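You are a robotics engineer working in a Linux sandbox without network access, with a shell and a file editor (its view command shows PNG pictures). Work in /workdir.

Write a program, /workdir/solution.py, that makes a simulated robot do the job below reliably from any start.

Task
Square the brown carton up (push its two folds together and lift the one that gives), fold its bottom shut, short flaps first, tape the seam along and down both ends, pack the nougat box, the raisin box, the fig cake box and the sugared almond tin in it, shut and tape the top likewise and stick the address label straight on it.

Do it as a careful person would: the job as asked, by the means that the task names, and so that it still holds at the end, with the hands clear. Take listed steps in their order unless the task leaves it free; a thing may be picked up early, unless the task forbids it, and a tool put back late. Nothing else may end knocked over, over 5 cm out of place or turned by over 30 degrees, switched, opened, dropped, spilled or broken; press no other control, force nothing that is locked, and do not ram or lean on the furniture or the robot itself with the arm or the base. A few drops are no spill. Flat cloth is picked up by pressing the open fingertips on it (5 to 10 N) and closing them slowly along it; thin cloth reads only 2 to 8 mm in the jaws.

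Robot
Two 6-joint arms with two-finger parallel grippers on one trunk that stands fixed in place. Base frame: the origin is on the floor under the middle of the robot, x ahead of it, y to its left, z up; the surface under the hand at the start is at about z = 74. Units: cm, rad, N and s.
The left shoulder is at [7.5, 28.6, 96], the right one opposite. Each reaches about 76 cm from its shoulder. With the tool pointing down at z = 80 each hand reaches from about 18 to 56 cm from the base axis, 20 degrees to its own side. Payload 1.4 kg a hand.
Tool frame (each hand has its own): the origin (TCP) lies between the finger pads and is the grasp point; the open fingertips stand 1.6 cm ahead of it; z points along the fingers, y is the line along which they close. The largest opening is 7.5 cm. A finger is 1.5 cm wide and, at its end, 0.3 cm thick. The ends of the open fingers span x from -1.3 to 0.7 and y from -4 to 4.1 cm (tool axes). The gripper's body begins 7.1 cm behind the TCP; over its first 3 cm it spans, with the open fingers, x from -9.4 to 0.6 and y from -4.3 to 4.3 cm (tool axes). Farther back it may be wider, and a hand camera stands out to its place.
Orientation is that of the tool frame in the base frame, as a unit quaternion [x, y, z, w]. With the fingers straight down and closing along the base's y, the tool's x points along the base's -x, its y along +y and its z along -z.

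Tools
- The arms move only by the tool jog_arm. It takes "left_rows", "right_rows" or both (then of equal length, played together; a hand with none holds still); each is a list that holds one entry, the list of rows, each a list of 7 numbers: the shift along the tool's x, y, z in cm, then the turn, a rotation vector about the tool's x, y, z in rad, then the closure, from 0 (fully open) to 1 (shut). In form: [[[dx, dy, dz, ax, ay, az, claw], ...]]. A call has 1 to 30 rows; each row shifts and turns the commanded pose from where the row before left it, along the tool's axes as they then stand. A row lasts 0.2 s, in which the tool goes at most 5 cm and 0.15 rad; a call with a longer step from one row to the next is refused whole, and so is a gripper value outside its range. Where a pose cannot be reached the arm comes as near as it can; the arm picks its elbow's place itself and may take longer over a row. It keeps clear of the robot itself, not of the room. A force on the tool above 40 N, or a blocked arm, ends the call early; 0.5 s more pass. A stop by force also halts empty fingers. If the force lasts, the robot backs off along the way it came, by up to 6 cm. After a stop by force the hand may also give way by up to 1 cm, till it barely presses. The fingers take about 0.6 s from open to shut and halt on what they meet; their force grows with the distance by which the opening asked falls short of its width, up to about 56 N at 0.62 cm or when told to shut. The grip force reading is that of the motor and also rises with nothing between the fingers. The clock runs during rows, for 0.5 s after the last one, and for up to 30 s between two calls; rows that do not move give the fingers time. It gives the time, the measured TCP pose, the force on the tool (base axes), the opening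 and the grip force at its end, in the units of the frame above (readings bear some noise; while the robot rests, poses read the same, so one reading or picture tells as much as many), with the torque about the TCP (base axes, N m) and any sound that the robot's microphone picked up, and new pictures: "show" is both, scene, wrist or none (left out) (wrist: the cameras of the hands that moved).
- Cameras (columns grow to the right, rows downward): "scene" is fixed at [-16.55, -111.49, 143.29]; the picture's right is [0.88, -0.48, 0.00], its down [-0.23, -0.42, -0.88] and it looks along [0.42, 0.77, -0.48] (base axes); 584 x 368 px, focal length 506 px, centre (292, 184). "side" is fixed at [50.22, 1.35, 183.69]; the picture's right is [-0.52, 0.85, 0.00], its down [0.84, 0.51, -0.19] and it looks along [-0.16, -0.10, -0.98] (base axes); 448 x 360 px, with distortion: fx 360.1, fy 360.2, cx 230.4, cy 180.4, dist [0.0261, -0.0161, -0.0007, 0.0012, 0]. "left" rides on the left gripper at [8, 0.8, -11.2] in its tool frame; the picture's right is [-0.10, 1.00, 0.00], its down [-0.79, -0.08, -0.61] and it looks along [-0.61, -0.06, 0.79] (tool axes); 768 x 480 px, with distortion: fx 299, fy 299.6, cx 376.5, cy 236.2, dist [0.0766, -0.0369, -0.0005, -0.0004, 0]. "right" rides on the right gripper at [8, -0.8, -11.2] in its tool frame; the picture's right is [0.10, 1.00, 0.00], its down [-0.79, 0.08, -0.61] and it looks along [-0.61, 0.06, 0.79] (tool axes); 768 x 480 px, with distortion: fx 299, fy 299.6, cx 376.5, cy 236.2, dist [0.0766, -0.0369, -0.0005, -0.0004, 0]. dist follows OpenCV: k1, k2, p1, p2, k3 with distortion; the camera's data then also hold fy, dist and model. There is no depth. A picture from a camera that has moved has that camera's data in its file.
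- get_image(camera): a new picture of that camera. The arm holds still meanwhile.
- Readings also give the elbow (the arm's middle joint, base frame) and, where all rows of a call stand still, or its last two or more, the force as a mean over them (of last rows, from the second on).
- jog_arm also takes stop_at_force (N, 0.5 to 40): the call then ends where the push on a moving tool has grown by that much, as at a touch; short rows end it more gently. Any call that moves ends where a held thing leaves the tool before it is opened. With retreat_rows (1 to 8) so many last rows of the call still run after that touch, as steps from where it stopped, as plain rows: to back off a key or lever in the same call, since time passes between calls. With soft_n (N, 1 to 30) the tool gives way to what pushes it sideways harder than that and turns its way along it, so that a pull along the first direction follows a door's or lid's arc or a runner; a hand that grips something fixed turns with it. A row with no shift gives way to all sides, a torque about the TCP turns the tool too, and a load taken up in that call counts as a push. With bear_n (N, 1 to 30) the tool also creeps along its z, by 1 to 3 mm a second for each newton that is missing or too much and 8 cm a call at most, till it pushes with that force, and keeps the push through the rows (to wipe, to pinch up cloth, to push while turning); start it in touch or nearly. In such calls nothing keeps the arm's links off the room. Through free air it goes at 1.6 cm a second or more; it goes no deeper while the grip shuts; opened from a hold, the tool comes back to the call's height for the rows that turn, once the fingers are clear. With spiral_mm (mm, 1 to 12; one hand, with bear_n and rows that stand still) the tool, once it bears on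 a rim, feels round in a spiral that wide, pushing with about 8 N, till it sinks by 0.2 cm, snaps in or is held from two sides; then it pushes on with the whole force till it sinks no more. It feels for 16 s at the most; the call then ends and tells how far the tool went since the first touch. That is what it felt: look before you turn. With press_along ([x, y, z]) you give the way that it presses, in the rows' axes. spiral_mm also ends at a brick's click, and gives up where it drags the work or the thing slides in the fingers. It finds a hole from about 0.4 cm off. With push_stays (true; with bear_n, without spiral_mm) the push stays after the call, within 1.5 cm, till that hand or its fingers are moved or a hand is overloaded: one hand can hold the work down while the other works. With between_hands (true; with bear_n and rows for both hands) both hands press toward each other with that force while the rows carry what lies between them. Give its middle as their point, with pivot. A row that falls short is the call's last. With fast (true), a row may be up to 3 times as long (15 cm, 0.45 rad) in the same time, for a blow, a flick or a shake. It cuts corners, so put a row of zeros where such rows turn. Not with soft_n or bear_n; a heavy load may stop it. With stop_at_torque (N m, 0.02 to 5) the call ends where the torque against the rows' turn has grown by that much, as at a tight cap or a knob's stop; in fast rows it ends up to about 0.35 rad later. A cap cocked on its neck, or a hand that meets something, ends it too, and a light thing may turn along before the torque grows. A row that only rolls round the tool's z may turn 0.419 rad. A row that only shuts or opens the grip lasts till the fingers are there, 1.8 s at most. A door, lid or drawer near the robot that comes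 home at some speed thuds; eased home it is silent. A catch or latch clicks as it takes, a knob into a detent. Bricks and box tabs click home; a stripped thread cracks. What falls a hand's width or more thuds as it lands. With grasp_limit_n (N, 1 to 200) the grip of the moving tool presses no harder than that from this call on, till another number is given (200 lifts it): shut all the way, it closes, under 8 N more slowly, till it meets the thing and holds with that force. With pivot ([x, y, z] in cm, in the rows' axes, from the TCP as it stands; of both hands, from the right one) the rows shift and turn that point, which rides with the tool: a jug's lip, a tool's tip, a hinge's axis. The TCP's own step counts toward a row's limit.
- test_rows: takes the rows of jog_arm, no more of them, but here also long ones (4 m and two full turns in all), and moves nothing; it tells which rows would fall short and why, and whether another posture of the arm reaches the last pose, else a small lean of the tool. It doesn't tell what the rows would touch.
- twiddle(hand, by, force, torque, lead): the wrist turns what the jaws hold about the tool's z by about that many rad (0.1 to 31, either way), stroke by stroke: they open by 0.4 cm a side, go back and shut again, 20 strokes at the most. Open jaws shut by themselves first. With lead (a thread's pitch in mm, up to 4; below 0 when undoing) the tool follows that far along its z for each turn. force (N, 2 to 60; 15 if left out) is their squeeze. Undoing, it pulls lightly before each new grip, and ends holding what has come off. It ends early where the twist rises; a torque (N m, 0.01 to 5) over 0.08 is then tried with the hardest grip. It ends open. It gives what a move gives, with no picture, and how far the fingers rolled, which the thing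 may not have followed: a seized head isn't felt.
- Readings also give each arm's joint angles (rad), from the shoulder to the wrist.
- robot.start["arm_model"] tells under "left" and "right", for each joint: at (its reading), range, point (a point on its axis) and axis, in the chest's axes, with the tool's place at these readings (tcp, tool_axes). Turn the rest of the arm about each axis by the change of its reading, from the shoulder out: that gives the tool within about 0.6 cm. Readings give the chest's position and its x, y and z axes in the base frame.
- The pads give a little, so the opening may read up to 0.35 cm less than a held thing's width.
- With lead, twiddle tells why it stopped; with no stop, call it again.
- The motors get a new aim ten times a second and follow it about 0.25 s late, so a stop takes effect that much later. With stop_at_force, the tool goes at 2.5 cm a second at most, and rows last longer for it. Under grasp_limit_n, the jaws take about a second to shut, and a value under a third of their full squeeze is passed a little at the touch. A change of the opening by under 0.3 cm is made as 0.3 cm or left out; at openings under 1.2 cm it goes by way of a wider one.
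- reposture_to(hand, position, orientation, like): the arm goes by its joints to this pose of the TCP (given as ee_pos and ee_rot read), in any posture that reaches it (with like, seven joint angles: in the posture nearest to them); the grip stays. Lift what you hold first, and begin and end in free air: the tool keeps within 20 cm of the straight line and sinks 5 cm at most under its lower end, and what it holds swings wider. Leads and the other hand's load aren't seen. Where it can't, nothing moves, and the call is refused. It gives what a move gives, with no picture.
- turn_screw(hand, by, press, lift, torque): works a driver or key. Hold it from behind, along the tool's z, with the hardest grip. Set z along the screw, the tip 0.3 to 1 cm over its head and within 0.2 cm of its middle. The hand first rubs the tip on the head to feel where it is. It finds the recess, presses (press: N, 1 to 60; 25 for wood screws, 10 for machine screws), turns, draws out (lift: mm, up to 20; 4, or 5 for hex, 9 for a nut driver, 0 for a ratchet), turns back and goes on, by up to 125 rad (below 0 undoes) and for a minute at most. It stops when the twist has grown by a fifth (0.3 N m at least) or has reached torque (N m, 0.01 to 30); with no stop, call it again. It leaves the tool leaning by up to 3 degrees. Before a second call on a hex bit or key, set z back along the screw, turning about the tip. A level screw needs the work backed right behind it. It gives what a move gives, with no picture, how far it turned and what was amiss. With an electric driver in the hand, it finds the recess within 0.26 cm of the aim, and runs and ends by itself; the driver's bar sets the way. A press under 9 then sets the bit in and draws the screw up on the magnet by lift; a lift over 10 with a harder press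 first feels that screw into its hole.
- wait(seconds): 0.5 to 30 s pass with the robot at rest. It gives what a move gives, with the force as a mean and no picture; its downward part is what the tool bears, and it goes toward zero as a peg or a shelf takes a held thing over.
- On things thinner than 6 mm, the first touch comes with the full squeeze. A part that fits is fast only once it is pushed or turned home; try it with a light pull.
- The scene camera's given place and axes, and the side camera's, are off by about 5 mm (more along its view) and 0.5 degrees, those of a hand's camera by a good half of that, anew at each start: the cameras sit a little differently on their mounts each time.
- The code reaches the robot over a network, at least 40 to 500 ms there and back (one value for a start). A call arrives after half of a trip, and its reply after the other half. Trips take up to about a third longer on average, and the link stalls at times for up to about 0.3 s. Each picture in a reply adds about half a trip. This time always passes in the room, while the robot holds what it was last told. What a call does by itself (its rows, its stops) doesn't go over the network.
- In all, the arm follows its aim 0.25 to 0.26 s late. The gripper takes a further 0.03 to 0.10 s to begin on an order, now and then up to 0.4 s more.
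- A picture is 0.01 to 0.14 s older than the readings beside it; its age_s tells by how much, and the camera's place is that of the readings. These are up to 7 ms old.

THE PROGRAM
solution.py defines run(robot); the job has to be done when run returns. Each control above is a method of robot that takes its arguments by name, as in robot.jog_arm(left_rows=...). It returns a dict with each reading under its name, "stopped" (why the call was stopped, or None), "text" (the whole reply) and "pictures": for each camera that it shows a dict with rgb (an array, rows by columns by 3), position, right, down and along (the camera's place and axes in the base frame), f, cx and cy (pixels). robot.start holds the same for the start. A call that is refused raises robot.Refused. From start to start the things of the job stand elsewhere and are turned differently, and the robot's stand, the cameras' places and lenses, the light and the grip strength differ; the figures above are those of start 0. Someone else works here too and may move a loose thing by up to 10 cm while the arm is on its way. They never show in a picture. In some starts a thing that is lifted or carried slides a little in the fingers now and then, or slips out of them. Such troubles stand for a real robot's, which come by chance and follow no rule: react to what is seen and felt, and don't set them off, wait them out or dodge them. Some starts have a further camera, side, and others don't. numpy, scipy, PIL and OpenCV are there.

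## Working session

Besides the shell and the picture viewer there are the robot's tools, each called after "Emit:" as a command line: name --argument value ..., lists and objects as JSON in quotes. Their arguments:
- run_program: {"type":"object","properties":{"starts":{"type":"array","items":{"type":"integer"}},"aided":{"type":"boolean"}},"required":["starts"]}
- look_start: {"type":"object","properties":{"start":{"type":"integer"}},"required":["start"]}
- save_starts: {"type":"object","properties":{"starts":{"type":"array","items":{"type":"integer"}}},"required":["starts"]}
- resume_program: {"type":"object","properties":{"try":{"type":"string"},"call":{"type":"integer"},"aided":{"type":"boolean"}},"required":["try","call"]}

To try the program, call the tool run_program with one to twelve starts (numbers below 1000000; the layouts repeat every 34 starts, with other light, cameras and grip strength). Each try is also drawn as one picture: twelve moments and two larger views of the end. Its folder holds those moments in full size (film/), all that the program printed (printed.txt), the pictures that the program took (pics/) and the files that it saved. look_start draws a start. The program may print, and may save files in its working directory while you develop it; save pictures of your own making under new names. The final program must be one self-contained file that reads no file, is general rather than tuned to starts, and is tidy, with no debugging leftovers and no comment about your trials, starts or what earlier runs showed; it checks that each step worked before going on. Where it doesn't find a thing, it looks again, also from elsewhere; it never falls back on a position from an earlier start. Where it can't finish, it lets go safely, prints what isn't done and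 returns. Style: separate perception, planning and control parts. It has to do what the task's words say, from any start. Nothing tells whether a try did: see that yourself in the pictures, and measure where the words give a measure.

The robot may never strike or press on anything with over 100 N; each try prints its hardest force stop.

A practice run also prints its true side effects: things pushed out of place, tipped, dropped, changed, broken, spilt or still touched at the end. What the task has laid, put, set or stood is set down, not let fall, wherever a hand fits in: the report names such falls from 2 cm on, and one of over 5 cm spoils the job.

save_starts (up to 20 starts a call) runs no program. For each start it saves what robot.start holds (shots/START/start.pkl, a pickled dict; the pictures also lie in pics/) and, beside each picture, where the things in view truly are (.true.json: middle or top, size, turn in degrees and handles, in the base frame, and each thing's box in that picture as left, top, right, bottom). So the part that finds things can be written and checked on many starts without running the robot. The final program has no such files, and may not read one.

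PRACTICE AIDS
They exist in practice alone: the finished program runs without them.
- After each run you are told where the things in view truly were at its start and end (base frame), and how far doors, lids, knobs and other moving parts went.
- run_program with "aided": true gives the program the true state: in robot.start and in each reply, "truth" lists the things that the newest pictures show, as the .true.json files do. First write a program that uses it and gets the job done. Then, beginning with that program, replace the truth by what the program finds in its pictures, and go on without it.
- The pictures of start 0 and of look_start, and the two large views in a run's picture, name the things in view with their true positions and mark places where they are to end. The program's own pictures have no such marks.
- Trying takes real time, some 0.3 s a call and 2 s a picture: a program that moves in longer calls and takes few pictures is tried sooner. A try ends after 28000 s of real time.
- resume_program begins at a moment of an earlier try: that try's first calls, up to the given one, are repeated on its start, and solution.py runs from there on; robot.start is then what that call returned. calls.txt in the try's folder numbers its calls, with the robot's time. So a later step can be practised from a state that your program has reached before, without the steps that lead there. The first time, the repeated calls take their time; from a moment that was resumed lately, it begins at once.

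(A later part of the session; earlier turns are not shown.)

```bash
cd /workdir; python3 tools/takes.py 123_25 123_87 123_41 123_32 2>&1 | tail -60; cat tools/takes.py; cat tools/calls.py
```

```text
123_25 36 fig tip [-0.1 -0.3  0.7] yaw 0 roll 0 tilt 1 e [0.1 0.  0.2] n2 F -0.0 gap 4.8 at [36.   9.7] 
123_25 67 sug tip [-0.2  0.4  3.4] yaw 61 roll -0 tilt 0 e [-0.  0.  0.] n1 F 0.0 gap 5.0 at [42.4  8.2] 
123_25 590 nou tip [0.5 0.4 0.9] yaw 0 roll -0 tilt 15 e [-0.1  0.  -0. ] n1 F -0.0 gap 5.0 at [45.7 30.7] 
123_25 608 nou tip [0.5 0.3 0.9] yaw 15 roll -0 tilt 14 e [0.1 0.  0. ] n1 F 1.0 gap 5.2 at [33.3 19.8] 
123_25 640 fig tip [-0.6 -0.6  0.8] yaw -0 roll -0 tilt 14 e [0.1 0.1 0.1] n1 F 0.0 gap 4.8 at [30.8 44.4] 
123_87 32 fig tip [ 0.4 -0.1  0.9] yaw -0 roll -0 tilt 1 e [-0. -0. -0.] n1 F 1.0 gap 4.9 at [32.4 -1.9] 
123_87 51 nou tip [0.3 0.4 0.8] yaw -0 roll -0 tilt 30 e [-0.   0.   0.1] n1 F 1.0 gap 5.1 at [46.5  7. ] 
123_87 68 rai tip [0.4 0.4 1.6] yaw 0 roll 1 tilt 1 e [ 0.1 -0.  -0.1] n1 F 0.0 gap 4.9 at [32.6 10.9] 
123_87 87 sug tip [ 0.2 -0.1  3.3] yaw -11 roll 0 tilt 15 e [-0.  -0.   0.1] n1 F 0.0 gap 4.9 at [ 34.3 -15.2] 
123_87 576 nou tip [0.8 0.3 0.9] yaw 15 roll 0 tilt 13 e [0.1 0.  0. ] n1 F 0.0 gap 5.7 at [39.  16.6] 
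123_87 577 nou tip [0.7 0.2 0.8] yaw 16 roll -0 tilt 14 e [0.2 0.2 0.1] n1 F 2.0 gap 3.8 at [39.  16.6] 
123_87 610 nou tip [1.1 1.2 2.9] yaw 15 roll 0 tilt 14 e [0.1 0.  0.2] n2 F 0.0 gap 0.0 at [39.1 16.4] 
123_87 632 nou tip [1.3 1.4 3. ] yaw 15 roll 0 tilt 13 e [-0.  -0.   0.1] n1 F 0.0 gap 0.1 at [39.1 16.4] 
123_87 662 nou tip [0.8 1.  3. ] yaw 15 roll 0 tilt 13 e [0.1 0.  0.1] n1 F 0.0 gap 0.0 at [39.1 16.4] 
123_41 36 fig tip [-0.4 -0.3  1.1] yaw 0 roll -0 tilt 30 e [-0.3  0.1 -0.2] n2 F 8.0 gap 4.8 at [39.9  8.9] 
123_41 611 nou tip [-1.4  0.   0.7] yaw 0 roll 1 tilt 13 e [0.1 0.  0.2] n2 F 1.0 gap 5.1 at [52.7 25.5] 
123_41 664 fig tip [-0.8 -0.5  0.9] yaw 16 roll 0 tilt 18 e [ 0.1  0.1 -0. ] n1 F 1.0 gap 4.8 at [40.5 33.9] 
123_41 748 rai tip [-0.8 -0.3  1.3] yaw 1 roll 0 tilt 18 e [0.3 0.1 0.2] n2 F 0.0 gap 5.0 at [41.9 25.9] 
123_32 35 fig tip [ 0.4 -0.4  0.8] yaw -0 roll -0 tilt 0 e [-0.1 -0.   0. ] n1 F 1.0 gap 4.8 at [42.2 11.1] 
123_32 54 sug tip [-0.3 -0.2  3.4] yaw -86 roll 0 tilt 15 e [-0.  0.  0.] n1 F 0.0 gap 5.0 at [52.6  7.6] 
123_32 94 nou tip [-0.8 -0.1  0.8] yaw -15 roll -0 tilt 15 e [ 0. -0.  0.] n1 F 3.0 gap 5.0 at [54.7 22.4] 
# takes.py RUN...: each grasp of a ware: where the jaws truly stood relative to it (by the believed hand), the error and the gap
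exec(open('/workdir/tools/vis.py').read())
np.set_printoptions(precision=1)
for a in sys.argv[1:]:
    d=rundir(*a.split('_')); L=log_of(d); last={}
    for i,r in enumerate(L):
        for t in r.get('truth') or []:
            if t['name'] in GOODS: last[t['name']]=(t,r['call'])
        if r['name']=='jog_arm' and r['where'].startswith('take:') and 'take_goods' in r['where']:
            h='left' if 'left_rows' in r['args'] else 'right'
            ln=int(r['where'].split()[0][5:]); prev=L[i-1]['where'].split()[0]
            t=tool_of(r,h); t=t.nudged(hand_slope(h,t)@r['flaws'][h])
            if 'grasp_limit_n' in r['args'] or r['stopped']:
                j=i-1
                while L[j-1]['where'].split()[0]==L[i-1]['where'].split()[0]: j-=1
                t=tool_of(L[j],h); t=t.nudged(hand_slope(h,t)@r['flaws'][h])
                n=min(before,key=lambda n:norm(np.array(before[n][0]['centre'][:2])-t.p[:2])); T=before[n][0]; P=on_table(*T['centre'][:2],T['yaw'])
                rel=P.inv()@t; tip=rel@TIP; y=rel.R[:,1]
                print(a,r['call'],n[:3],'tip',tip,'yaw %.0f'%wrap(heading(y)-90,180),'roll %.0f'%np.degrees(np.arcsin(y[2])),'tilt %.0f'%np.degrees(np.arccos(-rel.R[2,2])),'e',L[j]['err'][h],'n%d'%(i-j),'F',np.round(L[i-1][h+'_contact_force'][2]),'gap %.1f'%r[h+'_finger_gap'],'at',P.p[:2],'BAD' if L[j]['err'][h][2]<-1 else '')
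        if r['where'].startswith('approach'): before=dict(last)
# calls.py run a b [hand]: the log between two calls
exec(open('/workdir/tools/vis.py').read())
d=rundir(*sys.argv[1].split('_')); L=log_of(d); hs=[h for h in HANDS if len(sys.argv)<5 or h[0] in sys.argv[4]]
np.set_printoptions(precision=1)
for r in L:
    if int(sys.argv[2])<=r['call']<=int(sys.argv[3]) and r['name']!='get_image':
        o=[]
        for h in hs:
            if h+'_rows' in r['args'] or len(hs)==1:
                t=tool_of(r,h); t=t.nudged(hand_slope(h,t)@r['flaws'][h])
                o.append('%s tip%s e%s F%s g%.1f'%(h[0],t@TIP-Z*74,r['err'][h],np.round(r[h+'_contact_force']).astype(int),r[h+'_finger_gap']))
        print(r['call'],' '.join(w for w in r['where'].split()[:2]),' '.join(o).replace('[ ','[').replace('  ',' ').replace('. ',' '),r.get('heard') or '')
```

```bash
cd /workdir; grep -n "^class \|^def " src/g_plans.py | tr '\n' ' '; echo; sed -n '/^class Plan/,/^class Moving/p' src/g_plans.py; sed -n '/^class Fetching/,$p' src/g_plans.py
```

```text
9:def footprint(place, length=LENGTH + 2 * BOARD, width=WIDTH + 2 * BOARD): 14:def shortfall(have, need, scale): 18:class Plan: 88:def tune(world, plans, leeway=()): 122:def best_of(world, plans, enough=0.3): 133:def suits(world, plan, near=(0.8, 0.05)): 139:class Moving(Plan): 158:class Sliding(Moving): 201:class Squaring(Plan): 258:class Upending(Plan): 310:class Righting(Upending): 319:class Bringing(Moving): 340:class Drawing(Bringing): 353:class Folding(Plan): 383:class Tucking(Folding): 409:def gun_grip(tilt, along): 415:class Sealing(Folding): 505:class Toppling(Plan): 556:def label_pinch(x, z, yaw, roll, tilt=68): 560:class Peeling(Plan): 581:class Labelling(Plan): 600:def goods_grip(ware, along, tilt): 606:def goods_load(ware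, grip): 612:def claim(world, name): 619:class Fetching(Plan): 655:class Packing(Plan): 689:class Schedule: 
class Plan:
    """A step at a place of the carton (x along it). FREE: the numbers that it may choose, with usual value and leeway."""
    FREE = {}
    OPENING, SPARE, APART, OVERHANG, LEFTMOST = 3.0, 2.4, 3.2, 0.0, 19.0
    thing, lack = 'carton', 0.0

    def __init__(self, place=None, **given):
        self.place = place
        vars(self).update({name: usual for name, (usual, _) in self.FREE.items()}, **given)

    def at(self, place):
        moved = copy.copy(self)
        moved.place = place
        return moved

    def follow(self, world):
        """Takes over where the thing is now believed to be."""
        self.place = world.place(self.thing)

    def stances(self):
        """Key stances, each a pose or push for one hand or both."""
        return []

    def footprints(self):
        """The room that the carton takes up in this step."""
        return [footprint(self.place)]

    def own(self, hand):
        return hand_balls(self.OPENING)

    def obstacles(self, world):
        return world.blocks(self.thing, *GOODS)

    def wants(self, world):
        """What the stances lack in reach and room; 1 is a slight lack, 4 is none left."""
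        stances, blocks, wants, led = self.stances(), self.obstacles(world), [], {}
        for hand in HANDS:
            poses = {i: stance[hand] for i, stance in enumerate(stances) if hand in stance}
            if poses:
                room = Room(world, hand, self.own(hand), blocks)
                q, margins = map(np.array, zip(*map(room.posture, poses.values())))
                led[hand] = dict(zip(poses, q + [strain(hand, pose) for pose in poses.values()]))
                centres, radii = room.balls(q)
                wants += [shortfall(margins, 0.16, 0.04), shortfall(room.trunk_gaps(np.array(list(led[hand].values()))), 1.5, 0.5),
                          shortfall((distances(blocks, centres).min(-1) - radii).min(1), self.SPARE, self.SPARE / 4),
                          shortfall((centres[..., 2] - TABLE - radii)[:, 19:].min(1), 1.2, 0.3)]
        pairs = [i for i, stance in enumerate(stances) if len(stance) == 2]
        if pairs:
            wants.append(shortfall(arms_apart(*(np.array([led[hand][i] for i in pairs]) for hand in HANDS)), self.APART, 0.6))
        return np.concatenate(wants + [self.crowding(world)])

    def crowding(self, world):
        """What the carton lacks in room among the things, within the table's edges and beside the place for the goods."""
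        if not self.footprints():
            return np.zeros(0)
        low = rim(world.blocks('carton', *GOODS))
        low = low[low[:, 2] < TABLE + 9]
        return shortfall([(block.distance(low).min() - 2.4, world.spare(rim([block])).min() + self.OVERHANG,
                           (self.LEFTMOST - rim([block])[:, 1].max()) / 4) for block in self.footprints()], 0, 0.6)

    def taken(self, world):
        """Balls (x, y, z, radius) that the arms take up in this step."""
        balls = []
        for hand, pose in (item for stance in self.stances() for item in stance.items()):
            room = Room(world, hand, self.own(hand))
            centres, radii = room.balls(room.posture(pose)[0])
            balls.append(np.c_[centres[0], radii])
        return np.vstack(balls)


def tune(world, plans, leeway=()):
    """Sets the plans' free numbers and, given a leeway, their common place (x, y, yaw); gives the worst lack left."""
    free = [(plan, name, *values) for plan in plans for name, values in plan.FREE.items()]
    first, moves = plans[0].place, len(leeway)
    place_of = lambda steps: on_table(*(vec(*first.p[:2], first.yaw) + steps * leeway))

    def residuals(steps):
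        for (plan, name, usual, spread), step in zip(free, steps[moves:]):
            setattr(plan, name, usual + spread * step)
        for plan in plans if moves else ():
            plan.place = place_of(steps[:3])
        return np.concatenate([steps] + [plan.wants(world) for plan in plans])

    starts = np.zeros((1, moves + len(free)))
    if moves and residuals(starts[0]).max() > 2:
        grid = np.array([(x, y, turn) for x in np.arange(-1.2, 1.3, 0.4) for y in np.arange(-2.8, 2.9, 0.35) for turn in (-2, -1, 0, 1)])
        crowded = np.array([max(plan.at(place_of(at)).crowding(world).max() for plan in plans) for at in grid])
        grid = grid[crowded < crowded.min() + 3]
        starts = np.pad(grid[np.random.default_rng(0).permutation(len(grid))[:80]], ((0, 0), (0, len(free))))
        starts = starts[np.argsort([norm(residuals(steps)) for steps in starts])]
    found = []
    while len(starts) and len(found) < 5:
        steps = starts[0]
        starts = starts[norm(starts - steps) > 1.1]
        if len(steps):
            steps = optimize.least_squares(residuals, steps, bounds=(-3, 3), ftol=1e-2, xtol=1e-2, max_nfev=25).x
        found.append(steps)
        if residuals(steps)[len(steps):].max() < 0.8:
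            break
    steps = min(found, key=lambda steps: norm(residuals(steps)))
    plans[0].lack = residuals(steps)[len(steps):].max()
    return plans[0].lack


def best_of(world, plans, enough=0.3):
    """The first of the plans that lacks next to nothing, else the one that lacks least."""
    tried = []
    for plan in plans:
        plan.lack = plan.wants(world).max()
        if plan.lack < enough:
            return plan
        tried.append(plan)
    return min(tried, key=lambda plan: plan.lack)


def suits(world, plan, near=(0.8, 0.05)):
    """Whether the carton stands about as well for the plan where it is as at the plan's place."""
    place = world.place('carton')
    return (place.gap(plan.place) < vec(*near)).all() or tune(world, [plan.at(place)]) < max(1.5, plan.lack + 0.6)


class Moving(Plan):
class Fetching(Plan):
    """A hand takes a thing from the place, or sets it down there; grip is its pose from the thing."""
    OPENING, SPARE = FULL_GAP, 1.0
    hand, twist = 'left', Pose()

    @classmethod
    def options(cls, world, thing, grips):
        """For each grip and each turn that leaves the thing alike; last, a little askew, so that the jaws turn the thing."""
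        place, alike = world.place(thing), world.shapes[thing].round
        facing = heading(place.p - ARM_BASE['left']) - place.yaw
        spins = sorted(range(0, 360, 15 if alike else 180), key=lambda spin: abs(wrap(spin - facing)))
        for skew, grip, spin in itertools.product((0,) if alike else (0, 15, -15), grips, spins):
            twist = Pose().spun(spin) @ Pose(X * grip.p[0]).spun(skew) @ Pose(X * -grip.p[0])
            yield cls(place @ twist, thing=thing, grip=grip, twist=twist)

    @property
    def pose(self):
        return self.place @ self.grip

    @property
    def hover(self):
        return self.pose.shifted(Z * 3).ahead(-4)

    def follow(self, world):
        self.place = world.place(self.thing) @ self.twist

    def stances(self):
        return [{self.hand: pose} for pose in (self.pose, self.hover, self.pose.shifted(Z * 7))]

    def obstacles(self, world):
        return world.blocks(self.thing)

    def footprints(self):
        return []


class Packing(Plan):
    """The left hand sets the goods side by side on the carton's floor."""
    # For each, in packing order: its x, y and lean as it is let go, and the grip's place along it and tilt.
    SLOTS = {'nougat box': (-3.5, -4.0, -15, 0.8, -13), 'fig cake box': (-4.7, 1.7, -4, 0.6, -18),
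             'raisin box': (4.7, 1.7, -5, 0.6, -17), TIN: (6.2, -3.9, -14, 0, -24)}
    OPENING, SWING = 6.0, 14
    held = {}

    def follow(self, world):
        super().follow(world)
        self.held = {name: world.place(name).inv() for name in world.held if world.swing(name) <= self.SWING}

    def grip(self, name):
        return self.held.get(name) or goods_grip(GOODS[name], *self.SLOTS[name][3:])

    def way(self, name):
        """The thing's foot, from above the flaps down to its slot."""
        x, y, lean = self.SLOTS[name][:3]
        side = -1.5 + 0.35 * (y + 1.5) + lean * 0.07
        steps = [(-2.5, 22.3, -22), (-2.5, 19.3, -22), (side - 0.5, 12, min(lean, -10)), (side + 0.3, 8.5, min(lean, -5)),
                 (y, 4.2 if name == TIN else 3.6, lean), (y, 0.5, lean)]
        return [self.place @ Pose((x, y, z + abs(cos_sin(lean)[1]) * 2.6), rot(X, lean) @ rot(Z, 180 * (x > 0))) for y, z, lean in steps]

    def above(self, name):
        return self.way(name)[0] @ self.grip(name)

    def floor(self):
        """Points all over the carton's inside, about as high as the goods."""
        return self.place @ np.array([(x, y, 3.0) for x in np.arange(-10, 10.1) for y in np.arange(-6.5, 6.6)])

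    def stances(self):
        return [dict(left=foot @ self.grip(name)) for name in self.SLOTS for foot in self.way(name)[1:]]


class Schedule:
    """The plans of all the steps, each at the place where it has most room, and the part of the table that they need."""

    def __init__(self, world):
        def placed(leeway, *plans):
            tune(world, plans, vec(*leeway))
            return plans[0]

        self.square = placed((8, 10, 12), Squaring(on_table(49.5, -9, 0)))
        self.upend = Upending(start=self.square.fold @ Pose((HEIGHT / 2 + 0.8, LENGTH / 2, 0)))
        self.tuck = {BOTTOM_UP: placed((5, 5, 8), Tucking(on_table(41.5, -3.5, 64), hinge=BOTTOM_UP), self.upend),
                     TOP_UP: placed((5, 5, 8), Tucking(on_table(41.5, -3.5, 64), hinge=TOP_UP))}
        self.seal = {BOTTOM_UP: placed((5, 6, 10), Sealing(on_table(46, -11, 0), hinge=BOTTOM_UP, sequel=Toppling.starting)),
                     TOP_UP: placed((5, 6, 10), Sealing(on_table(47, -12, 0), hinge=TOP_UP, sequel=Labelling))}
        self.topple = placed((5, 6, 10), Toppling(on_table(51, -4, 0), start=self.seal[BOTTOM_UP].pushed.place @ Pose(X)))
        self.right = placed((5, 6, 10), Righting(on_table(44, -4, 10), start=self.topple.place))
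        self.pack = placed((6, 8, 12), Packing(on_table(40, -2.5, 55)))
        self.slide = placed((), Sliding(self.square.place, start=world.place('carton')))
        plans = [self.square, self.upend, *self.tuck.values(), *self.seal.values(), self.topple, self.right, self.pack]
        moves = [(self.right, self.pack), (self.pack, self.tuck[TOP_UP])] + [(self.tuck[hinge], self.seal[hinge]) for hinge in self.tuck]
        moves = [placed((), Moving(b.place, start=a.place, shares=(0.25, 0.5, 0.75))) for a, b in moves]
        self.footprints = [block for plan in plans + moves + [self.slide] for block in plan.footprints()]
        balls = np.vstack([plan.taken(world) for plan in plans])
        self.balls = balls[balls[:, 2] - balls[:, 3] < TABLE + 9]

    def room(self, points):
        """From the points to what the carton and the arms will take up."""
        arms = spatial.distance.cdist(points.reshape(-1, 3), self.balls[:, :3]) - self.balls[:, 3]
        return np.minimum(distances(self.footprints, points).min(-1), arms.min(1).reshape(points.shape[:-1]))

    def packing_grip(self, world, name):
        return best_of(world, Fetching.options(world, name, [goods_grip(world.shapes[name], *Packing.SLOTS[name][3:])]))

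    def in_the_way(self, world, name):
        return self.room(rim(world.blocks_of(name))).min() < 2.0

    def parking(self, world, name, for_long):
        """The plan for setting the thing in the hand down at a free place, if possible one from which it can be packed."""
        grip, later = world.place(name).inv(), copy.deepcopy(world)
        if for_long:
            later.expect('carton', self.pack.place, shape=partial(standing_carton, TOP_UP), rest=np.zeros(5))
        best = None
        for lack, spot in self.spots(world, name, math.degrees(math.acos(-grip.R[2, 2])), for_long):
            if best and best.lack < lack + 0.3:
                break
            put = Fetching(spot, thing=name, grip=grip)
            later.expect(name, spot, rest=())
            again = min(self.packing_grip(later, name).lack, 4 if for_long else 99)
            put.lack = max(lack, put.wants(world).max(), again * (0.35 if for_long else 1))
            best = put if not best or put.lack < best.lack else best
        return best

    def spots(self, world, name, tilt, for_long):
        """Places for a thing that is held with that tilt, with what they lack: the best, and those toward the corner, first."""
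        grid = np.stack(np.meshgrid(np.arange(20, 66.0), np.arange(2, 62.0), np.arange(-90, 91, 30)), -1).reshape(-1, 3)
        out = grid[:, :2] - ARM_BASE['left'][:2]
        reach, askew = norm(out), abs(np.degrees(np.arctan2(out[:, 1], out[:, 0])) - grid[:, 2])
        fits = (reach > 24 + 0.2 * tilt) & (reach < 45 + 0.4 * tilt) & (askew < 95 - 1.2 * tilt)
        places = [on_table(*spot) for spot in grid[fits]]
        lacks = np.concatenate([self.cramped(world, name, places[i:i + 200], for_long) for i in range(0, len(places), 200)])
        lacks = np.maximum(lacks, np.clip(reach[fits] - 44, 0, 1.2))
        order = np.argsort(lacks + (grid[fits] @ vec(1, -1, 0) * for_long + askew[fits] / 10) / 200)
        return [(lacks[i], places[i]) for i in order[:200]]

    def cramped(self, world, name, places, for_long):
        """What the thing, and the fingers at it, lack in room at each of the places."""
        length, width, height = world.shapes[name].size
        outline = np.array([(u * length / 2, v * width / 2, 1) for u in np.linspace(-1, 1, 5) for v in (-1, 0, 1)])
        fingers = np.array([(x, v * (width / 2 + FINGER_ROOM), 1) for x in (-2.5, 0, 2.5) for v in (-1, 1)])
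        outline, fingers = (np.array([place @ points for place in places]) for points in (outline, fingers))
        others = world.blocks(name, 'carton') if for_long else world.blocks(name)
        lacks = [(1.5 - world.spare(outline).min(1)) / 0.5, (2 - distances(others, outline).min((1, 2))) / 0.5,
                 -distances(others, fingers).min((1, 2)) / 0.4]
        lacks += [-claim(world, thing).distance(outline).min(1) / 0.4 for thing in GOODS if thing in world.shapes and thing != name]
        if for_long:
            lacks.append((3 - self.room(outline + Z * (height - 1)).min(1)) / 0.7)
        return np.max(lacks, 0)
```

```bash
cd /workdir; python3 tools/calls.py 123_25 640 662 l; echo; python3 tools/calls.py 123_87 532 577 l; grep -n "fig\|nougat" runs/123_start25/trace.txt | sed -n 1,60p | cut -c1-200 | tail -22
```

```text
640 take:2571 take_goods:2604 l tip[30.9 45.2 0.6] e[0.2 0.1 0.2] F[0 0 2] g4.8 
641 take:2575 take_goods:2604 l tip[31.1 45.3 8.9] e[0 -0 0.] F[1 0 -2] g4.8 
642 set_down:2592 park:2635 l tip[36.8 24.7 8.1] e[0.5 0.2 -0.2] F[-1 0 0] g4.8 
643 lower:2581 set_down:2593 l tip[36.8 24.8 2.9] e[0.5 0.2 -0.1] F[-1 0 -1] g4.8 
644 lower:2584 set_down:2593 l tip[36.7 25  2.5] e[0.6 0 0.3] F[-1 0 -1] g4.8 
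645 lower:2585 set_down:2593 l tip[37.2 24.9 0.9] e[0 0.1 0.1] F[0 0 -1] g4.8 
646 lower:2587 set_down:2593 l tip[37 25  0.7] e[0.2 0 0.3] F[0 0 1] g4.8 
647 set_down:2595 park:2635 l tip[37 25  0.7] e[0.2 0 0.3] F[-1 -1 1] g7.5 
648 set_down:2596 park:2635 l tip[36.4 25  7.7] e[-0.2 0  0 ] F[0 1 -1] g7.5 
649 approach:2264 take:2566 l tip[39 25.3 7.7] e[-0.1 -0.1 -0 ] F[-1 0 0] g7.5 
653 approach:2272 take:2566 l tip[38.6 25.3 7.5] e[-0.1 -0  0.2] F[1 0 0] g7.5 
654 approach:2272 take:2566 l tip[38.6 25.3 7.5] e[-0.1 -0  0.2] F[1 0 0] g7.5 
655 approach:2272 take:2566 l tip[38.5 25.3 7.8] e[0 -0 -0.1] F[1 0 0] g7.5 
656 take:2567 take_goods:2604 l tip[37.5 25.1 4 ] e[0.1 -0.1 -0.5] F[0 0 0] g7.5 
657 take:2567 take_goods:2604 l tip[37.5 25  3.6] e[0.1 0 0 ] F[0 0 2] g7.5 
658 take:2568 take_goods:2604 l tip[37.3 24.9 2.8] e[0  0.1 -1.9] F[-2 3 11] g7.5 
659 back_off:2232 insist:2211 l tip[37.2 24.8 3.2] e[0.1 0.1 0.1] F[-1 0 0] g7.5 
660 back_off:2233 insist:2211 l tip[37.2 24.8 3.2] e[0.1 0.1 0.1] F[-1 1 -1] g7.5 
661 back_off:2244 insist:2211 l tip[39.1 25.4 10.8] e[0.1 -0  0.1] F[0 0 0] g7.5 
662 seek:2159 insist:2212 l tip[28 30 27.] e[0 0 -0.] F[2 0 1] g7.5 

532 draw:2289 bring:2295 l tip[28.2 29.9 26.5] e[-0.2 0.1 0.4] F[0 0 0] g3.0 
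533 draw:2290 bring:2295 l tip[28.2 29.8 26.6] e[-0.2 0.2 0.4] F[2 0 1] g3.0 
534 rest:2140 approach:2259 l tip[28.1 29.9 26.6] e[-0.1 0.1 0.4] F[0 0 0] g3.0 
535 approach:2264 take:2566 l tip[37.7 21.9 7.6] e[0 0.1 0.2] F[-1 0 0] g7.5 
539 approach:2272 take:2566 l tip[37 21.7 7.1] e[0.3 0.1 0.6] F[1 0 0] g7.5 
540 approach:2272 take:2566 l tip[37.2 21.7 7.4] e[0.2 0.1 0.4] F[0 0 -2] g7.5 
541 approach:2272 take:2566 l tip[37.5 21.7 7.8] e[-0.2 0.1 -0 ] F[0 0 -1] g7.5 
542 take:2567 take_goods:2604 l tip[36.8 21.8 4.1] e[-0.2 0 -0.5] F[-1 0 0] g7.5 
543 take:2567 take_goods:2604 l tip[36.6 21.8 3.6] e[-0.1 -0 -0.1] F[-1 1 0] g7.5 
544 take:2568 take_goods:2604 l tip[36.6 21.8 2.1] e[-0.2 0 -1.2] F[2 1 7] g7.5 
545 back_off:2232 insist:2211 l tip[36.5 21.7 2.2] e[0.1 0 0.4] F[0 0 -1] g7.5 
546 back_off:2233 insist:2211 l tip[36.5 21.7 2.2] e[0.1 0.1 0.4] F[0 1 -2] g7.5 
547 back_off:2244 insist:2211 l tip[37.9 21.6 9.5] e[-0.1 0.2 0.6] F[0 0 -1] g7.5 
548 seek:2159 insist:2212 l tip[28.6 29.8 26.8] e[-0.6 0.2 0.3] F[0 0 1] g7.5 
549 seek:2159 insist:2212 l tip[28.6 29.8 26.8] e[-0.6 0.2 0.3] F[1 0 -1] g7.5 
554 approach:2264 take:2566 l tip[37.3 21.8 7.7] e[0 0 0.1] F[-2 1 1] g7.5 
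558 back_off:2232 insist:2211 l tip[37.3 21.8 7.8] e[-0  0.1 0.3] F[0 0 1] g7.5 
559 back_off:2233 insist:2211 l tip[37.3 21.7 7.8] e[-0  0.1 0.3] F[-2 0 -1] g7.5 
560 back_off:2244 insist:2211 l tip[39.3 21.5 14.9] e[-0.6 0.3 0.8] F[-2 1 0] g7.5 
561 seek:2159 insist:2212 l tip[28 29.8 26.7] e[0 0.2 0.3] F[0 0 0] g7.5 
562 seek:2159 insist:2212 l tip[28 29.8 26.7] e[0 0.2 0.3] F[0 0 2] g7.5 
567 approach:2264 take:2566 l tip[40.4 17.1 7.6] e[0.3 0.2 0.2] F[0 1 1] g7.5 
571 approach:2272 take:2566 l tip[40.5 17  7.5] e[0.2 0.1 0.2] F[-2 0 0] g7.5 
572 approach:2272 take:2566 l tip[41.1 16.9 7.8] e[-0.4 0.3 0 ] F[-2 1 1] g7.5 
573 approach:2272 take:2566 l tip[41.1 16.9 7.8] e[-0.3 0.3 0 ] F[0 0 0] g7.5 
574 take:2567 take_goods:2604 l tip[40 16.9 3.6] e[0.1 0.1 -0.1] F[0 1 1] g7.5 
575 take:2568 take_goods:2604 l tip[39.8 16.9 0.9] e[0.1 0 0 ] F[0 1 0] g7.5 
576 take:2571 take_goods:2604 l tip[39.7 16.8 0.8] e[0.2 0.2 0.1] F[0 1 2] g5.7 
577 take:2575 take_goods:2604 l tip[39.9 16.6 5 ] e[0 0 0.] F[2 1 -1] g3.8 
8:#22 find nougat box [46.1 31.2 -13.7] TRUE [45.7 30.7 75.2] y-14.0 t0 4s
9:#22 find fig cake box [36.1 10.1 8.4] TRUE [36 9.7 75.5] y-172.0 t0 4s
14:#26 see fig cake box lss [36.1 10 8.5] -> [36.1 10 8.3] 41 0.89 TRUE [36 9.7 75.5] y-172.0 t0 0s
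98:#563 >> pack the nougat box
100:#582 see nougat box lss [46 31 -13.7] -> [46 31.1 -13.9] 52 0.78 TRUE [45.7 30.7 75.2] y-14.0 t0 0s
101:#601 see nougat box lss [34 20 -30] -> [33.4 20.2 -30.2] 48 0.79 TRUE [33.3 19.8 75.2] y-30.0 t0 0s
102:#613 see carton lss [40 -2.5 55 0.6 -0.2 -1.5 1.8 0.5] -> [39.9 -2.6 54.9 0.5 -1.5 1.8 1.8 -1.1] 95 0.82 TRUE [40 -3.1 79 ] yaw -125 sh 1 up[1 -1 -1 -1] low[90 90 nan nan] nougat box [-0.1 0.2 0 -
105:#629 >> pack the fig cake box
106:#633 see fig cake box lss [31 45 30] -> [30.9 45.1 30 ] 37 0.87 TRUE [30.8 44.4 75.5] y-150.0 t0 0s
107:#652 see fig cake box lss [37 25 0] -> [36.8 25 0.2] 39 0.84 TRUE [36.7 24.5 75.5] y180.0 t0 0s
108:#658 TROUBLE the fingers do not get down beside the fig cake box take:2569 take_goods:2604 pack:2655 TRUE [40.3 -3.1 79 ] yaw -126 sh 1 up[1 -0 -1 -1] low[nan 90 90 90]
111:#671 see fig cake box lss [36.8 25 0.2] -> [36.8 25 -0 ] 38 0.84 TRUE [36.7 24.5 75.5] y180.0 t0 0s
112:#677 TROUBLE the fingers do not get down beside the fig cake box take:2569 take_goods:2604 pack:2655 TRUE [40.3 -3.1 79 ] yaw -127 sh 1 up[1 nan -1 -1] low[nan 90 90 90]
115:#690 see fig cake box lss [36.8 24.9 -0 ] -> [36.8 24.9 -0.1] 39 0.84 TRUE [36.7 24.5 75.5] y180.0 t0 0s
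116:#697 TROUBLE the fingers do not get down beside the fig cake box take:2569 take_goods:2604 pack:2655 TRUE [40.3 -3.1 79 ] yaw -127 sh 1 up[1 nan -1 -1] low[nan 90 90 90]
119:#710 see fig cake box lss [36.8 24.9 -0.1] -> [36.8 24.9 -0.1] 39 0.84 TRUE [36.7 24.5 75.5] y180.0 t0 0s
120:#717 TROUBLE the fingers do not get down beside the fig cake box take:2569 take_goods:2604 pack:2655 TRUE [40.3 -3.1 79 ] yaw -127 sh 1 up[1 nan -1 -1] low[nan 90 90 90]
123:#730 see fig cake box lss [36.8 24.9 -0.1] -> [36.8 24.9 -0.1] 39 0.84 TRUE [36.7 24.5 75.5] y180.0 t0 0s
124:#737 TROUBLE the fingers do not get down beside the fig cake box take:2569 take_goods:2604 pack:2655 TRUE [40.3 -3.1 79 ] yaw -127 sh 1 up[1 nan -1 -1] low[nan 90 90 90]
127:#750 see fig cake box lss [36.8 24.9 -0.1] -> [36.8 24.9 -0.1] 38 0.84 TRUE [36.7 24.5 75.5] y180.0 t0 0s
128:#756 TROUBLE the fingers do not get down beside the fig cake box take:2569 take_goods:2604 pack:2655 TRUE [40.3 -3.1 79 ] yaw -127 sh 1 up[1 nan -1 -1] low[nan 90 90 90]
129:#756 END 15 pack the fig cake box Trouble('the fingers do not get down beside the fig cake box') pack:2655 take_goods:2604 take:2569 check:3034 check:1848
```

```bash
cd /workdir; cat src/e_world.py; sed -n '/^def goods_grip/,/^class Fetching/p' src/g_plans.py
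```

```text
# ======================================================================================================================
# Perception: where the things are, and how far the hands and cameras are from their readings
# ======================================================================================================================
class Belief:
    """Named groups of numbers with their means and their joint covariance."""

    def __init__(self):
        self.mean, self.cov, self.slots = np.zeros(0), np.zeros((0, 0)), {}

    def __getitem__(self, name):
        return self.mean[self.slots[name]]

    def set(self, name, mean, spread):
        """Forgets what was known of the group and begins anew."""
        if name not in self.slots or len(self.slots[name]) != len(mean):
            self.slots[name] = np.arange(len(mean)) + len(self.mean)
            self.mean, self.cov = np.pad(self.mean, (0, len(mean))), np.pad(self.cov, (0, len(mean)))
        at = self.slots[name]
        self.mean[at], self.cov[at], self.cov[:, at] = mean, 0, 0
        self.loosen(name, spread)

    def loosen(self, name, spread):
        self.cov[self.slots[name], self.slots[name]] += np.square(spread)

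    def spread(self, name):
        return np.sqrt(np.diag(self.cov)[self.slots[name]])

    def rows(self, name, slope=None):
        """The rows that give the group, or a linear function of it, from all the numbers."""
        rows = np.eye(len(self.mean))[self.slots[name]]
        return rows if slope is None else slope @ rows

    def revise(self, rows, before, change, after):
        """A function of the numbers (plus noise) had the covariance before; it has now shifted and has that after."""
        gain = np.linalg.solve(before, rows @ self.cov).T
        self.mean, self.cov = self.mean + gain @ change, self.cov + gain @ (after - before) @ gain.T


def hand_slope(hand, read):
    """Shift and turn of the tool for a unit of each flaw: six joints' zeros, the arm's foot shifted and tilted."""
    axes, origins, _ = joint_axes(hand, solve_arm(hand, read)[0])
    axes, origins = np.r_[axes, [X, Y]], np.r_[origins, origins[:1], origins[:1]]
    return np.r_[np.c_[np.cross(axes, read.p - origins).T, np.eye(3)], np.c_[axes.T, np.zeros((3, 3))]]


class World:
    """The things on the table, each a shape with some unknown numbers (x, y and yaw first), and the robot's flaws."""
    WOBBLE = vec(0.2, 0.2, 0.2, 0.007, 0.007, 0.007)
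    SLIDE = vec(0.5, 0.08, 0.5, 0.012, 0.06, 0.012)

    def __init__(self):
        self.belief, self.shapes, self.held, self.casts = Belief(), {}, {}, {}
        self.floor = TABLE + FEEDER_HEIGHT + 1
        for name in ('scene', 'side'):
            self.belief.set(name, np.zeros(6), [0.6] * 3 + [0.009] * 3)
        for hand, side in zip(HANDS, (1, -1)):
            self.belief.set(hand + ' camera', np.zeros(6), [0.25] * 3 + [0.005] * 3)
            self.belief.set(hand, np.zeros(11), (0.015, 0.015, 0.015, 0.05, 0.04, 0.05, 0.012, 0.012, 1.3, 1.3, 1.3))
            for x, y, tilt in ((35, 25, 0), (45, 0, 30)):
                rows = self.belief.rows(hand, hand_slope(hand, Pose((x, y * side, 85), down(-20 * side, tilt)))[:3])
                before, noise = rows @ self.belief.cov @ rows.T, 0.7 ** 2 * np.eye(3)
                self.belief.revise(rows, before, np.zeros(3), before @ np.linalg.solve(before + noise, noise))

    def tool(self, hand, read):
        """Where the tool is when it reads so."""
        return read.nudged(hand_slope(hand, read) @ self.belief[hand])

    def reading(self, hand, pose):
        """What the tool reads when it is there."""
        read = pose
        for _ in range(2):
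            read = pose.nudged(-hand_slope(hand, read) @ self.belief[hand])
        return read

    def camera(self, view):
        """The camera's pose, the rows that give its shift and turn from the flaws, and its spread beyond that."""
        if view.name not in HANDS:
            return view.pose.nudged(self.belief[view.name]), self.belief.rows(view.name), self.WOBBLE / 8
        hand, tool = view.name, self.tool(view.name, view.tool)
        pose = tool @ (view.tool.inv() @ view.pose).nudged(self.belief[hand + ' camera'])
        carry = np.eye(6)
        carry[:3, 3:] = np.cross(np.eye(3), pose.p - tool.p).T
        rows = self.belief.rows(hand, carry @ hand_slope(hand, view.tool))
        return pose, rows + self.belief.rows(hand + ' camera', np.kron(np.eye(2), tool.R)), self.WOBBLE

    def put(self, name, shape, numbers, spread):
        self.shapes[name] = shape
        self.held.pop(name, None)
        self.belief.set(name, numbers, spread)

    def expect(self, name, place=None, spread=0.6, shape=None, rest=None):
        """The thing has come to about that place, or may have shifted; it may have another shape and further numbers."""
        place = place or self.place(name)
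        shape, rest = shape or self.shapes[name], self.rest(name) if rest is None else rest
        turn = 1.0 if name in GOODS and shape.round else 3 * spread
        self.put(name, shape, (*place.p[:2], place.yaw, *rest), (spread, spread, turn, *np.full(len(rest), 3.0)))

    def bent(self, flaps, spread=10.0):
        """The standing carton's flaps (number: angle) have been bent."""
        for flap, angle in flaps.items():
            at = self.belief.slots['carton'][4 + flap]
            self.belief.mean[at], self.belief.cov[at, at] = angle, self.belief.cov[at, at] + spread ** 2

    def guess(self, name):
        """The arguments of expect that bring the thing back, loosely, to what is now believed of it."""
        return self.place(name), 1.5, self.shapes[name], self.rest(name).copy()

    def tumbled(self, name):
        """Guesses for a thing that may have fallen over."""
        place, spread, shape, rest = self.guess(name)
        return [(place, spread, lying, rest) for lying in ((shape, shape.tipped()) if name in GOODS else (shape,))]

    def take(self, name, hand, grip):
        """The thing rides on a tool, whose pose from it is the grip; its numbers are now how it has slid, in tool axes."""
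        self.held[name] = hand, grip
        self.belief.set(name, np.zeros(6), self.SLIDE / 2)

    def remove(self, name):
        self.shapes.pop(name, None)
        self.held.pop(name, None)

    def place(self, name, numbers=None):
        """The thing's pose on the table or, if it is held, from the tool."""
        numbers = self.belief[name] if numbers is None else numbers
        return Pose().nudged(numbers) @ self.held[name][1].inv() if name in self.held else on_table(*numbers[:3])

    def swing(self, name):
        """How far a thing has turned in the jaws, if it is held."""
        return math.degrees(norm(self.belief[name][3:])) if name in self.held else 0.0

    def rest(self, name, numbers=None):
        """The thing's numbers beyond its place: for the carton its shear and, if it stands, its flaps' angles."""
        return (self.belief[name] if numbers is None else numbers)[6 if name in self.held else 3:]

    def blocks_of(self, name, numbers=None):
        return self.shapes[name](self.place(name, numbers), *self.rest(name, numbers))

    def blocks(self, *save):
        """The blocks of all that stands on the table, save the named things."""
        return [block for name in self.shapes if name not in (*save, *self.held, 'table') for block in self.blocks_of(name)]

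    def balance(self, view):
        """Takes the camera's colour cast from what the view shows of the table."""
        cast = self.casts.get(view.name, np.zeros(3))
        points = np.stack(np.meshgrid(np.arange(30, 70, 1.5), np.arange(-60, 42, 1.5), TABLE), -1).reshape(-1, 3)
        uv = view.project(points, self.camera(view)[0])
        tints = pick(view.tint, uv[view.inside(uv) & ~view.hidden(uv, 999)]) - TABLE_TINT
        for width in (0.2, 0.08):
            bare = (abs((tints - cast)[:, :2].sum(1)) < width) & (tints[:, 2] > -0.5)
            if bare.sum() > 150:
                cast = np.median(tints[bare], 0)
        view.cast = self.casts[view.name] = cast

    def fit(self, views, names):
        """Fits the named things and the cameras to the views; gives the fit, which learn() takes over."""
        poses, camera_rows, wobbles = zip(*map(self.camera, views))
        cuts = np.cumsum([len(self.belief[name]) for name in names] + [6] * len(views))
        rows = np.vstack([self.belief.rows(name) for name in names] + list(camera_rows))
        mean = np.concatenate([self.belief[name] for name in names] + [np.zeros(6 * len(views))])
        cov = rows @ self.belief.cov @ rows.T + np.diag(np.concatenate([np.full(cuts[len(names) - 1], 0.002), *wobbles]) ** 2)
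        rest = [Block(b.pose, 2 * b.half, None, b.form) for b in self.blocks(*names)]
        mounts = {v.name: (i, poses[i].inv() @ self.tool(v.name, v.tool)) for i, v in enumerate(views) if v.name in HANDS}
        built = {}

        def scene(numbers):
            groups = np.split(numbers, cuts[:-1])
            cameras, blocks = [p.nudged(v) for p, v in zip(poses, groups[len(names):])], []
            for name, group in zip(names, groups):
                key = (name, *group)
                if key not in built:
                    built[key] = self.blocks_of(name, group)
                if name in self.held:
                    i, mount = mounts[self.held[name][0]]
                    blocks += [block.moved(cameras[i] @ mount) for block in built[key]]
                else:
                    blocks += built[key]
            return blocks + rest, cameras

        fit = Fit(views, scene, mean, cov)
        fit.owners = np.array([name for name in names for _ in self.blocks_of(name)])
        fit.numbers = dict(zip(names, np.split(fit.mean, cuts)))
        fit.revision = rows, cov, fit.mean - mean, fit.cov
        return fit

    def learn(self, fit):
        self.belief.revise(*fit.revision)

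    def spare(self, points):
        """How far the points lie within the table's near and left edges."""
        return ((self.place('table').inv() @ points)[..., :2] * (1, -1)).min(-1)

    def places(self, name):
        """The places, a centimetre apart, where the thing may be."""
        grid = np.stack(np.meshgrid(np.arange(14.0, 92), np.arange(-85.0, 70), TABLE + 1), -1).reshape(-1, 3)
        if name == 'table':
            return grid[(grid[:, 0] < 45) & (grid[:, 1] > 20), :2]
        if 'table' in self.shapes:
            grid = grid[self.spare(grid) > 0]
        for block in self.blocks(name):
            grid = grid[block.distance(grid) > 1]
        return grid[:, :2]

    def search(self, views, name, likeness, yaws):
        """The places (x, y, yaw) all over the table at which the colours best suit the likeness."""
        return search(views, [self.camera(view)[0] for view in views], likeness(on_table(0, 0)), self.places(name), yaws)

    def elsewhere(self, views, name, guesses):
        """Rounds of guesses that differ from these in their place: the same, wherever the colours suit, and all round."""
        shifted = lambda shift: [(place.shifted(shift), 2.0, shape, rest) for place, _, shape, rest in guesses]
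        yield shifted(0)
        found = []
        for place, _, shape, rest in {guess[2]: guess for guess in guesses if name in LOOKS}.values():
            sought = ((partial(hull, shape, rest), place.yaw + np.arange(-60, 61, 10)) if name == 'carton' else
                      (shape.likeness, shape.yaws) if name in GOODS else LOOKS[name][1:3])
            found += [(on_table(*numbers), 2.0, shape, rest) for numbers in self.search(views, name, *sought)]
        yield found
        for reach, count in ((4.5, 5), (9, 9)):
            yield from (shifted(reach * vec(*cos_sin(way), 0)) for way in np.arange(count) * 360 / count)

    def update(self, views, name, guesses=()):
        """Fits a thing as expected, or as in one of the guesses (arguments of expect), and elsewhere if it does not
        show well so; what the hands that look hold is fitted with it. Gives the fit if the thing shows."""
        held = [thing for thing, (hand, _) in self.held.items() if hand in [view.name for view in views]]
        for thing in held:
            self.belief.loosen(thing, self.SLIDE)
        before, tries = (self.belief, self.shapes[name]), []
        rounds = itertools.chain([guesses or [None]], self.elsewhere(views, name, guesses or [self.guess(name)]))
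        for later, batch in enumerate(rounds):
            for guess in batch:
                self.belief, self.shapes[name] = copy.deepcopy(before[0]), before[1]
                if guess:
                    self.expect(name, *guess)
                if later:
                    self.belief.loosen(name, np.r_[0, 0, 0, np.full(len(self.rest(name)), 6)])
                fit = self.fit(views, [name, *held])
                amount, share = fit.support(name)
                tries.append((amount * share * (1 if later else 1.15), share, fit, self.belief, self.shapes[name]))
            _, share, fit, self.belief, self.shapes[name] = max(tries, key=lambda tried: tried[0])
            if share > (0.6 if later < 2 else 0.5):
                break
        if not fit.shows(name):
            self.belief, self.shapes[name] = before
            return None
        self.learn(fit)
        for thing in held:
            if not fit.shows(thing):
                self.refit_held(views, thing, fit.support(thing)[0])
        return fit

    def refit_held(self, views, name, amount):
        """Tries whether more of a held thing shows if it has swung far round in the jaws."""
        before, tries = self.belief, []
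        for swing in (-0.9, -0.6, -0.3, 0.3, 0.6, 0.9):
            self.belief = copy.deepcopy(before)
            self.belief.set(name, np.r_[Z * 0.5, Y * swing], 1.5 * self.SLIDE)
            tries.append((self.fit(views, [name]), self.belief))
        fit, self.belief = max(tries, key=lambda tried: np.prod(tried[0].support(name)))
        if fit.shows(name) and fit.support(name)[0] > 1.3 * amount:
            self.learn(fit)
        else:
            self.belief = before

    def colour(self, views, paint, points):
        """The share of the points, over the views that show them, that have the colour; None if too few show."""
        shares = []
        for view in views:
            pose = self.camera(view)[0]
            uv = view.project(points, pose)
            distance = norm(points - pose.p)
            clear = np.min([block.entry(pose.p, points) for block in self.blocks()], 0) > 1 - 0.6 / distance
            shares += list(pick(view.paint(paint), uv)[view.inside(uv) & ~view.hidden(uv, distance) & clear])
        return float(np.mean(shares)) if len(shares) > len(points) / 5 else None

    def find(self, views, name):
        """Looks for a thing all over the table; True if it is there."""
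        shape, likeness, yaws, twins = LOOKS[name]
        spread = (1.5, 1.5, 1.0 if len(yaws) == 1 else 6.0)
        tries = []
        for numbers in self.search(views, name, likeness, yaws):
            for twin in twins:
                self.put(name, shape, numbers + (0, 0, twin), spread)
                tries.append((self.fit(views, [name]), numbers + (0, 0, twin)))
        tries = [(fit, numbers) for fit, numbers in tries if fit.shows(name)]
        self.shapes.pop(name, None)
        if tries:
            fit, numbers = max(tries, key=lambda tried: tried[0].score * tried[0].support(name)[1])
            self.put(name, shape, numbers, spread)
            self.learn(fit)
        return bool(tries)


def hull(shape, rest, foot):
    """The box round the carton in one of its shapes."""
    points = rim(shape(Pose(), *rest))
    return [Block(foot @ Pose((points.min(0) + points.max(0)) / 2), np.ptp(points, axis=0), 'brown')]


# For each thing: its shape, the likeness that is searched for, the yaws to try, and turns that leave the likeness alike.
LOOKS = {
    'carton': (lying_carton, partial(hull, lying_carton, ()), range(-90, 90, 6), (0, 180)),
    'table': (table_blocks, table_blocks, [0], [0]),
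    'gun': (gun_blocks, gun_blocks, range(-180, 180, 10), [0]),
    'poster': (poster_blocks, poster_blocks, range(-24, 25, 6), [0]),
    'feeder': (feeder_blocks, feeder_blocks, range(-60, 61, 12), [0]),
    **{name: (ware, ware.likeness, ware.yaws, [0]) for name, ware in GOODS.items()},
}
def goods_grip(ware, along, tilt):
    """The left hand's pose on one of the goods, from its foot."""
    depth = 2.4 if ware.round else 3.6 if ware.rolls else 2.1
    return tip_at((along, 0, max(0.9, ware.size[2] - depth)), down(0, tilt))


def goods_load(ware, grip):
    length, width, height = ware.size
    return np.array([(*(grip.inv() @ vec(x, 0, height / 2)), math.hypot(width, height) / 2 + 0.3)
                     for x in vec(-1, 0, 1) * (length - width) / 2])


def claim(world, name):
    """The room that one of the goods needs for the fingers that take it."""
    length, width, _ = world.shapes[name].size
    size = (width + 6, width + 6, 50) if world.shapes[name].round else (length + 3, width + 2 * FINGER_ROOM, 50)
    return Block(world.place(name), size)


class Fetching(Plan):
```

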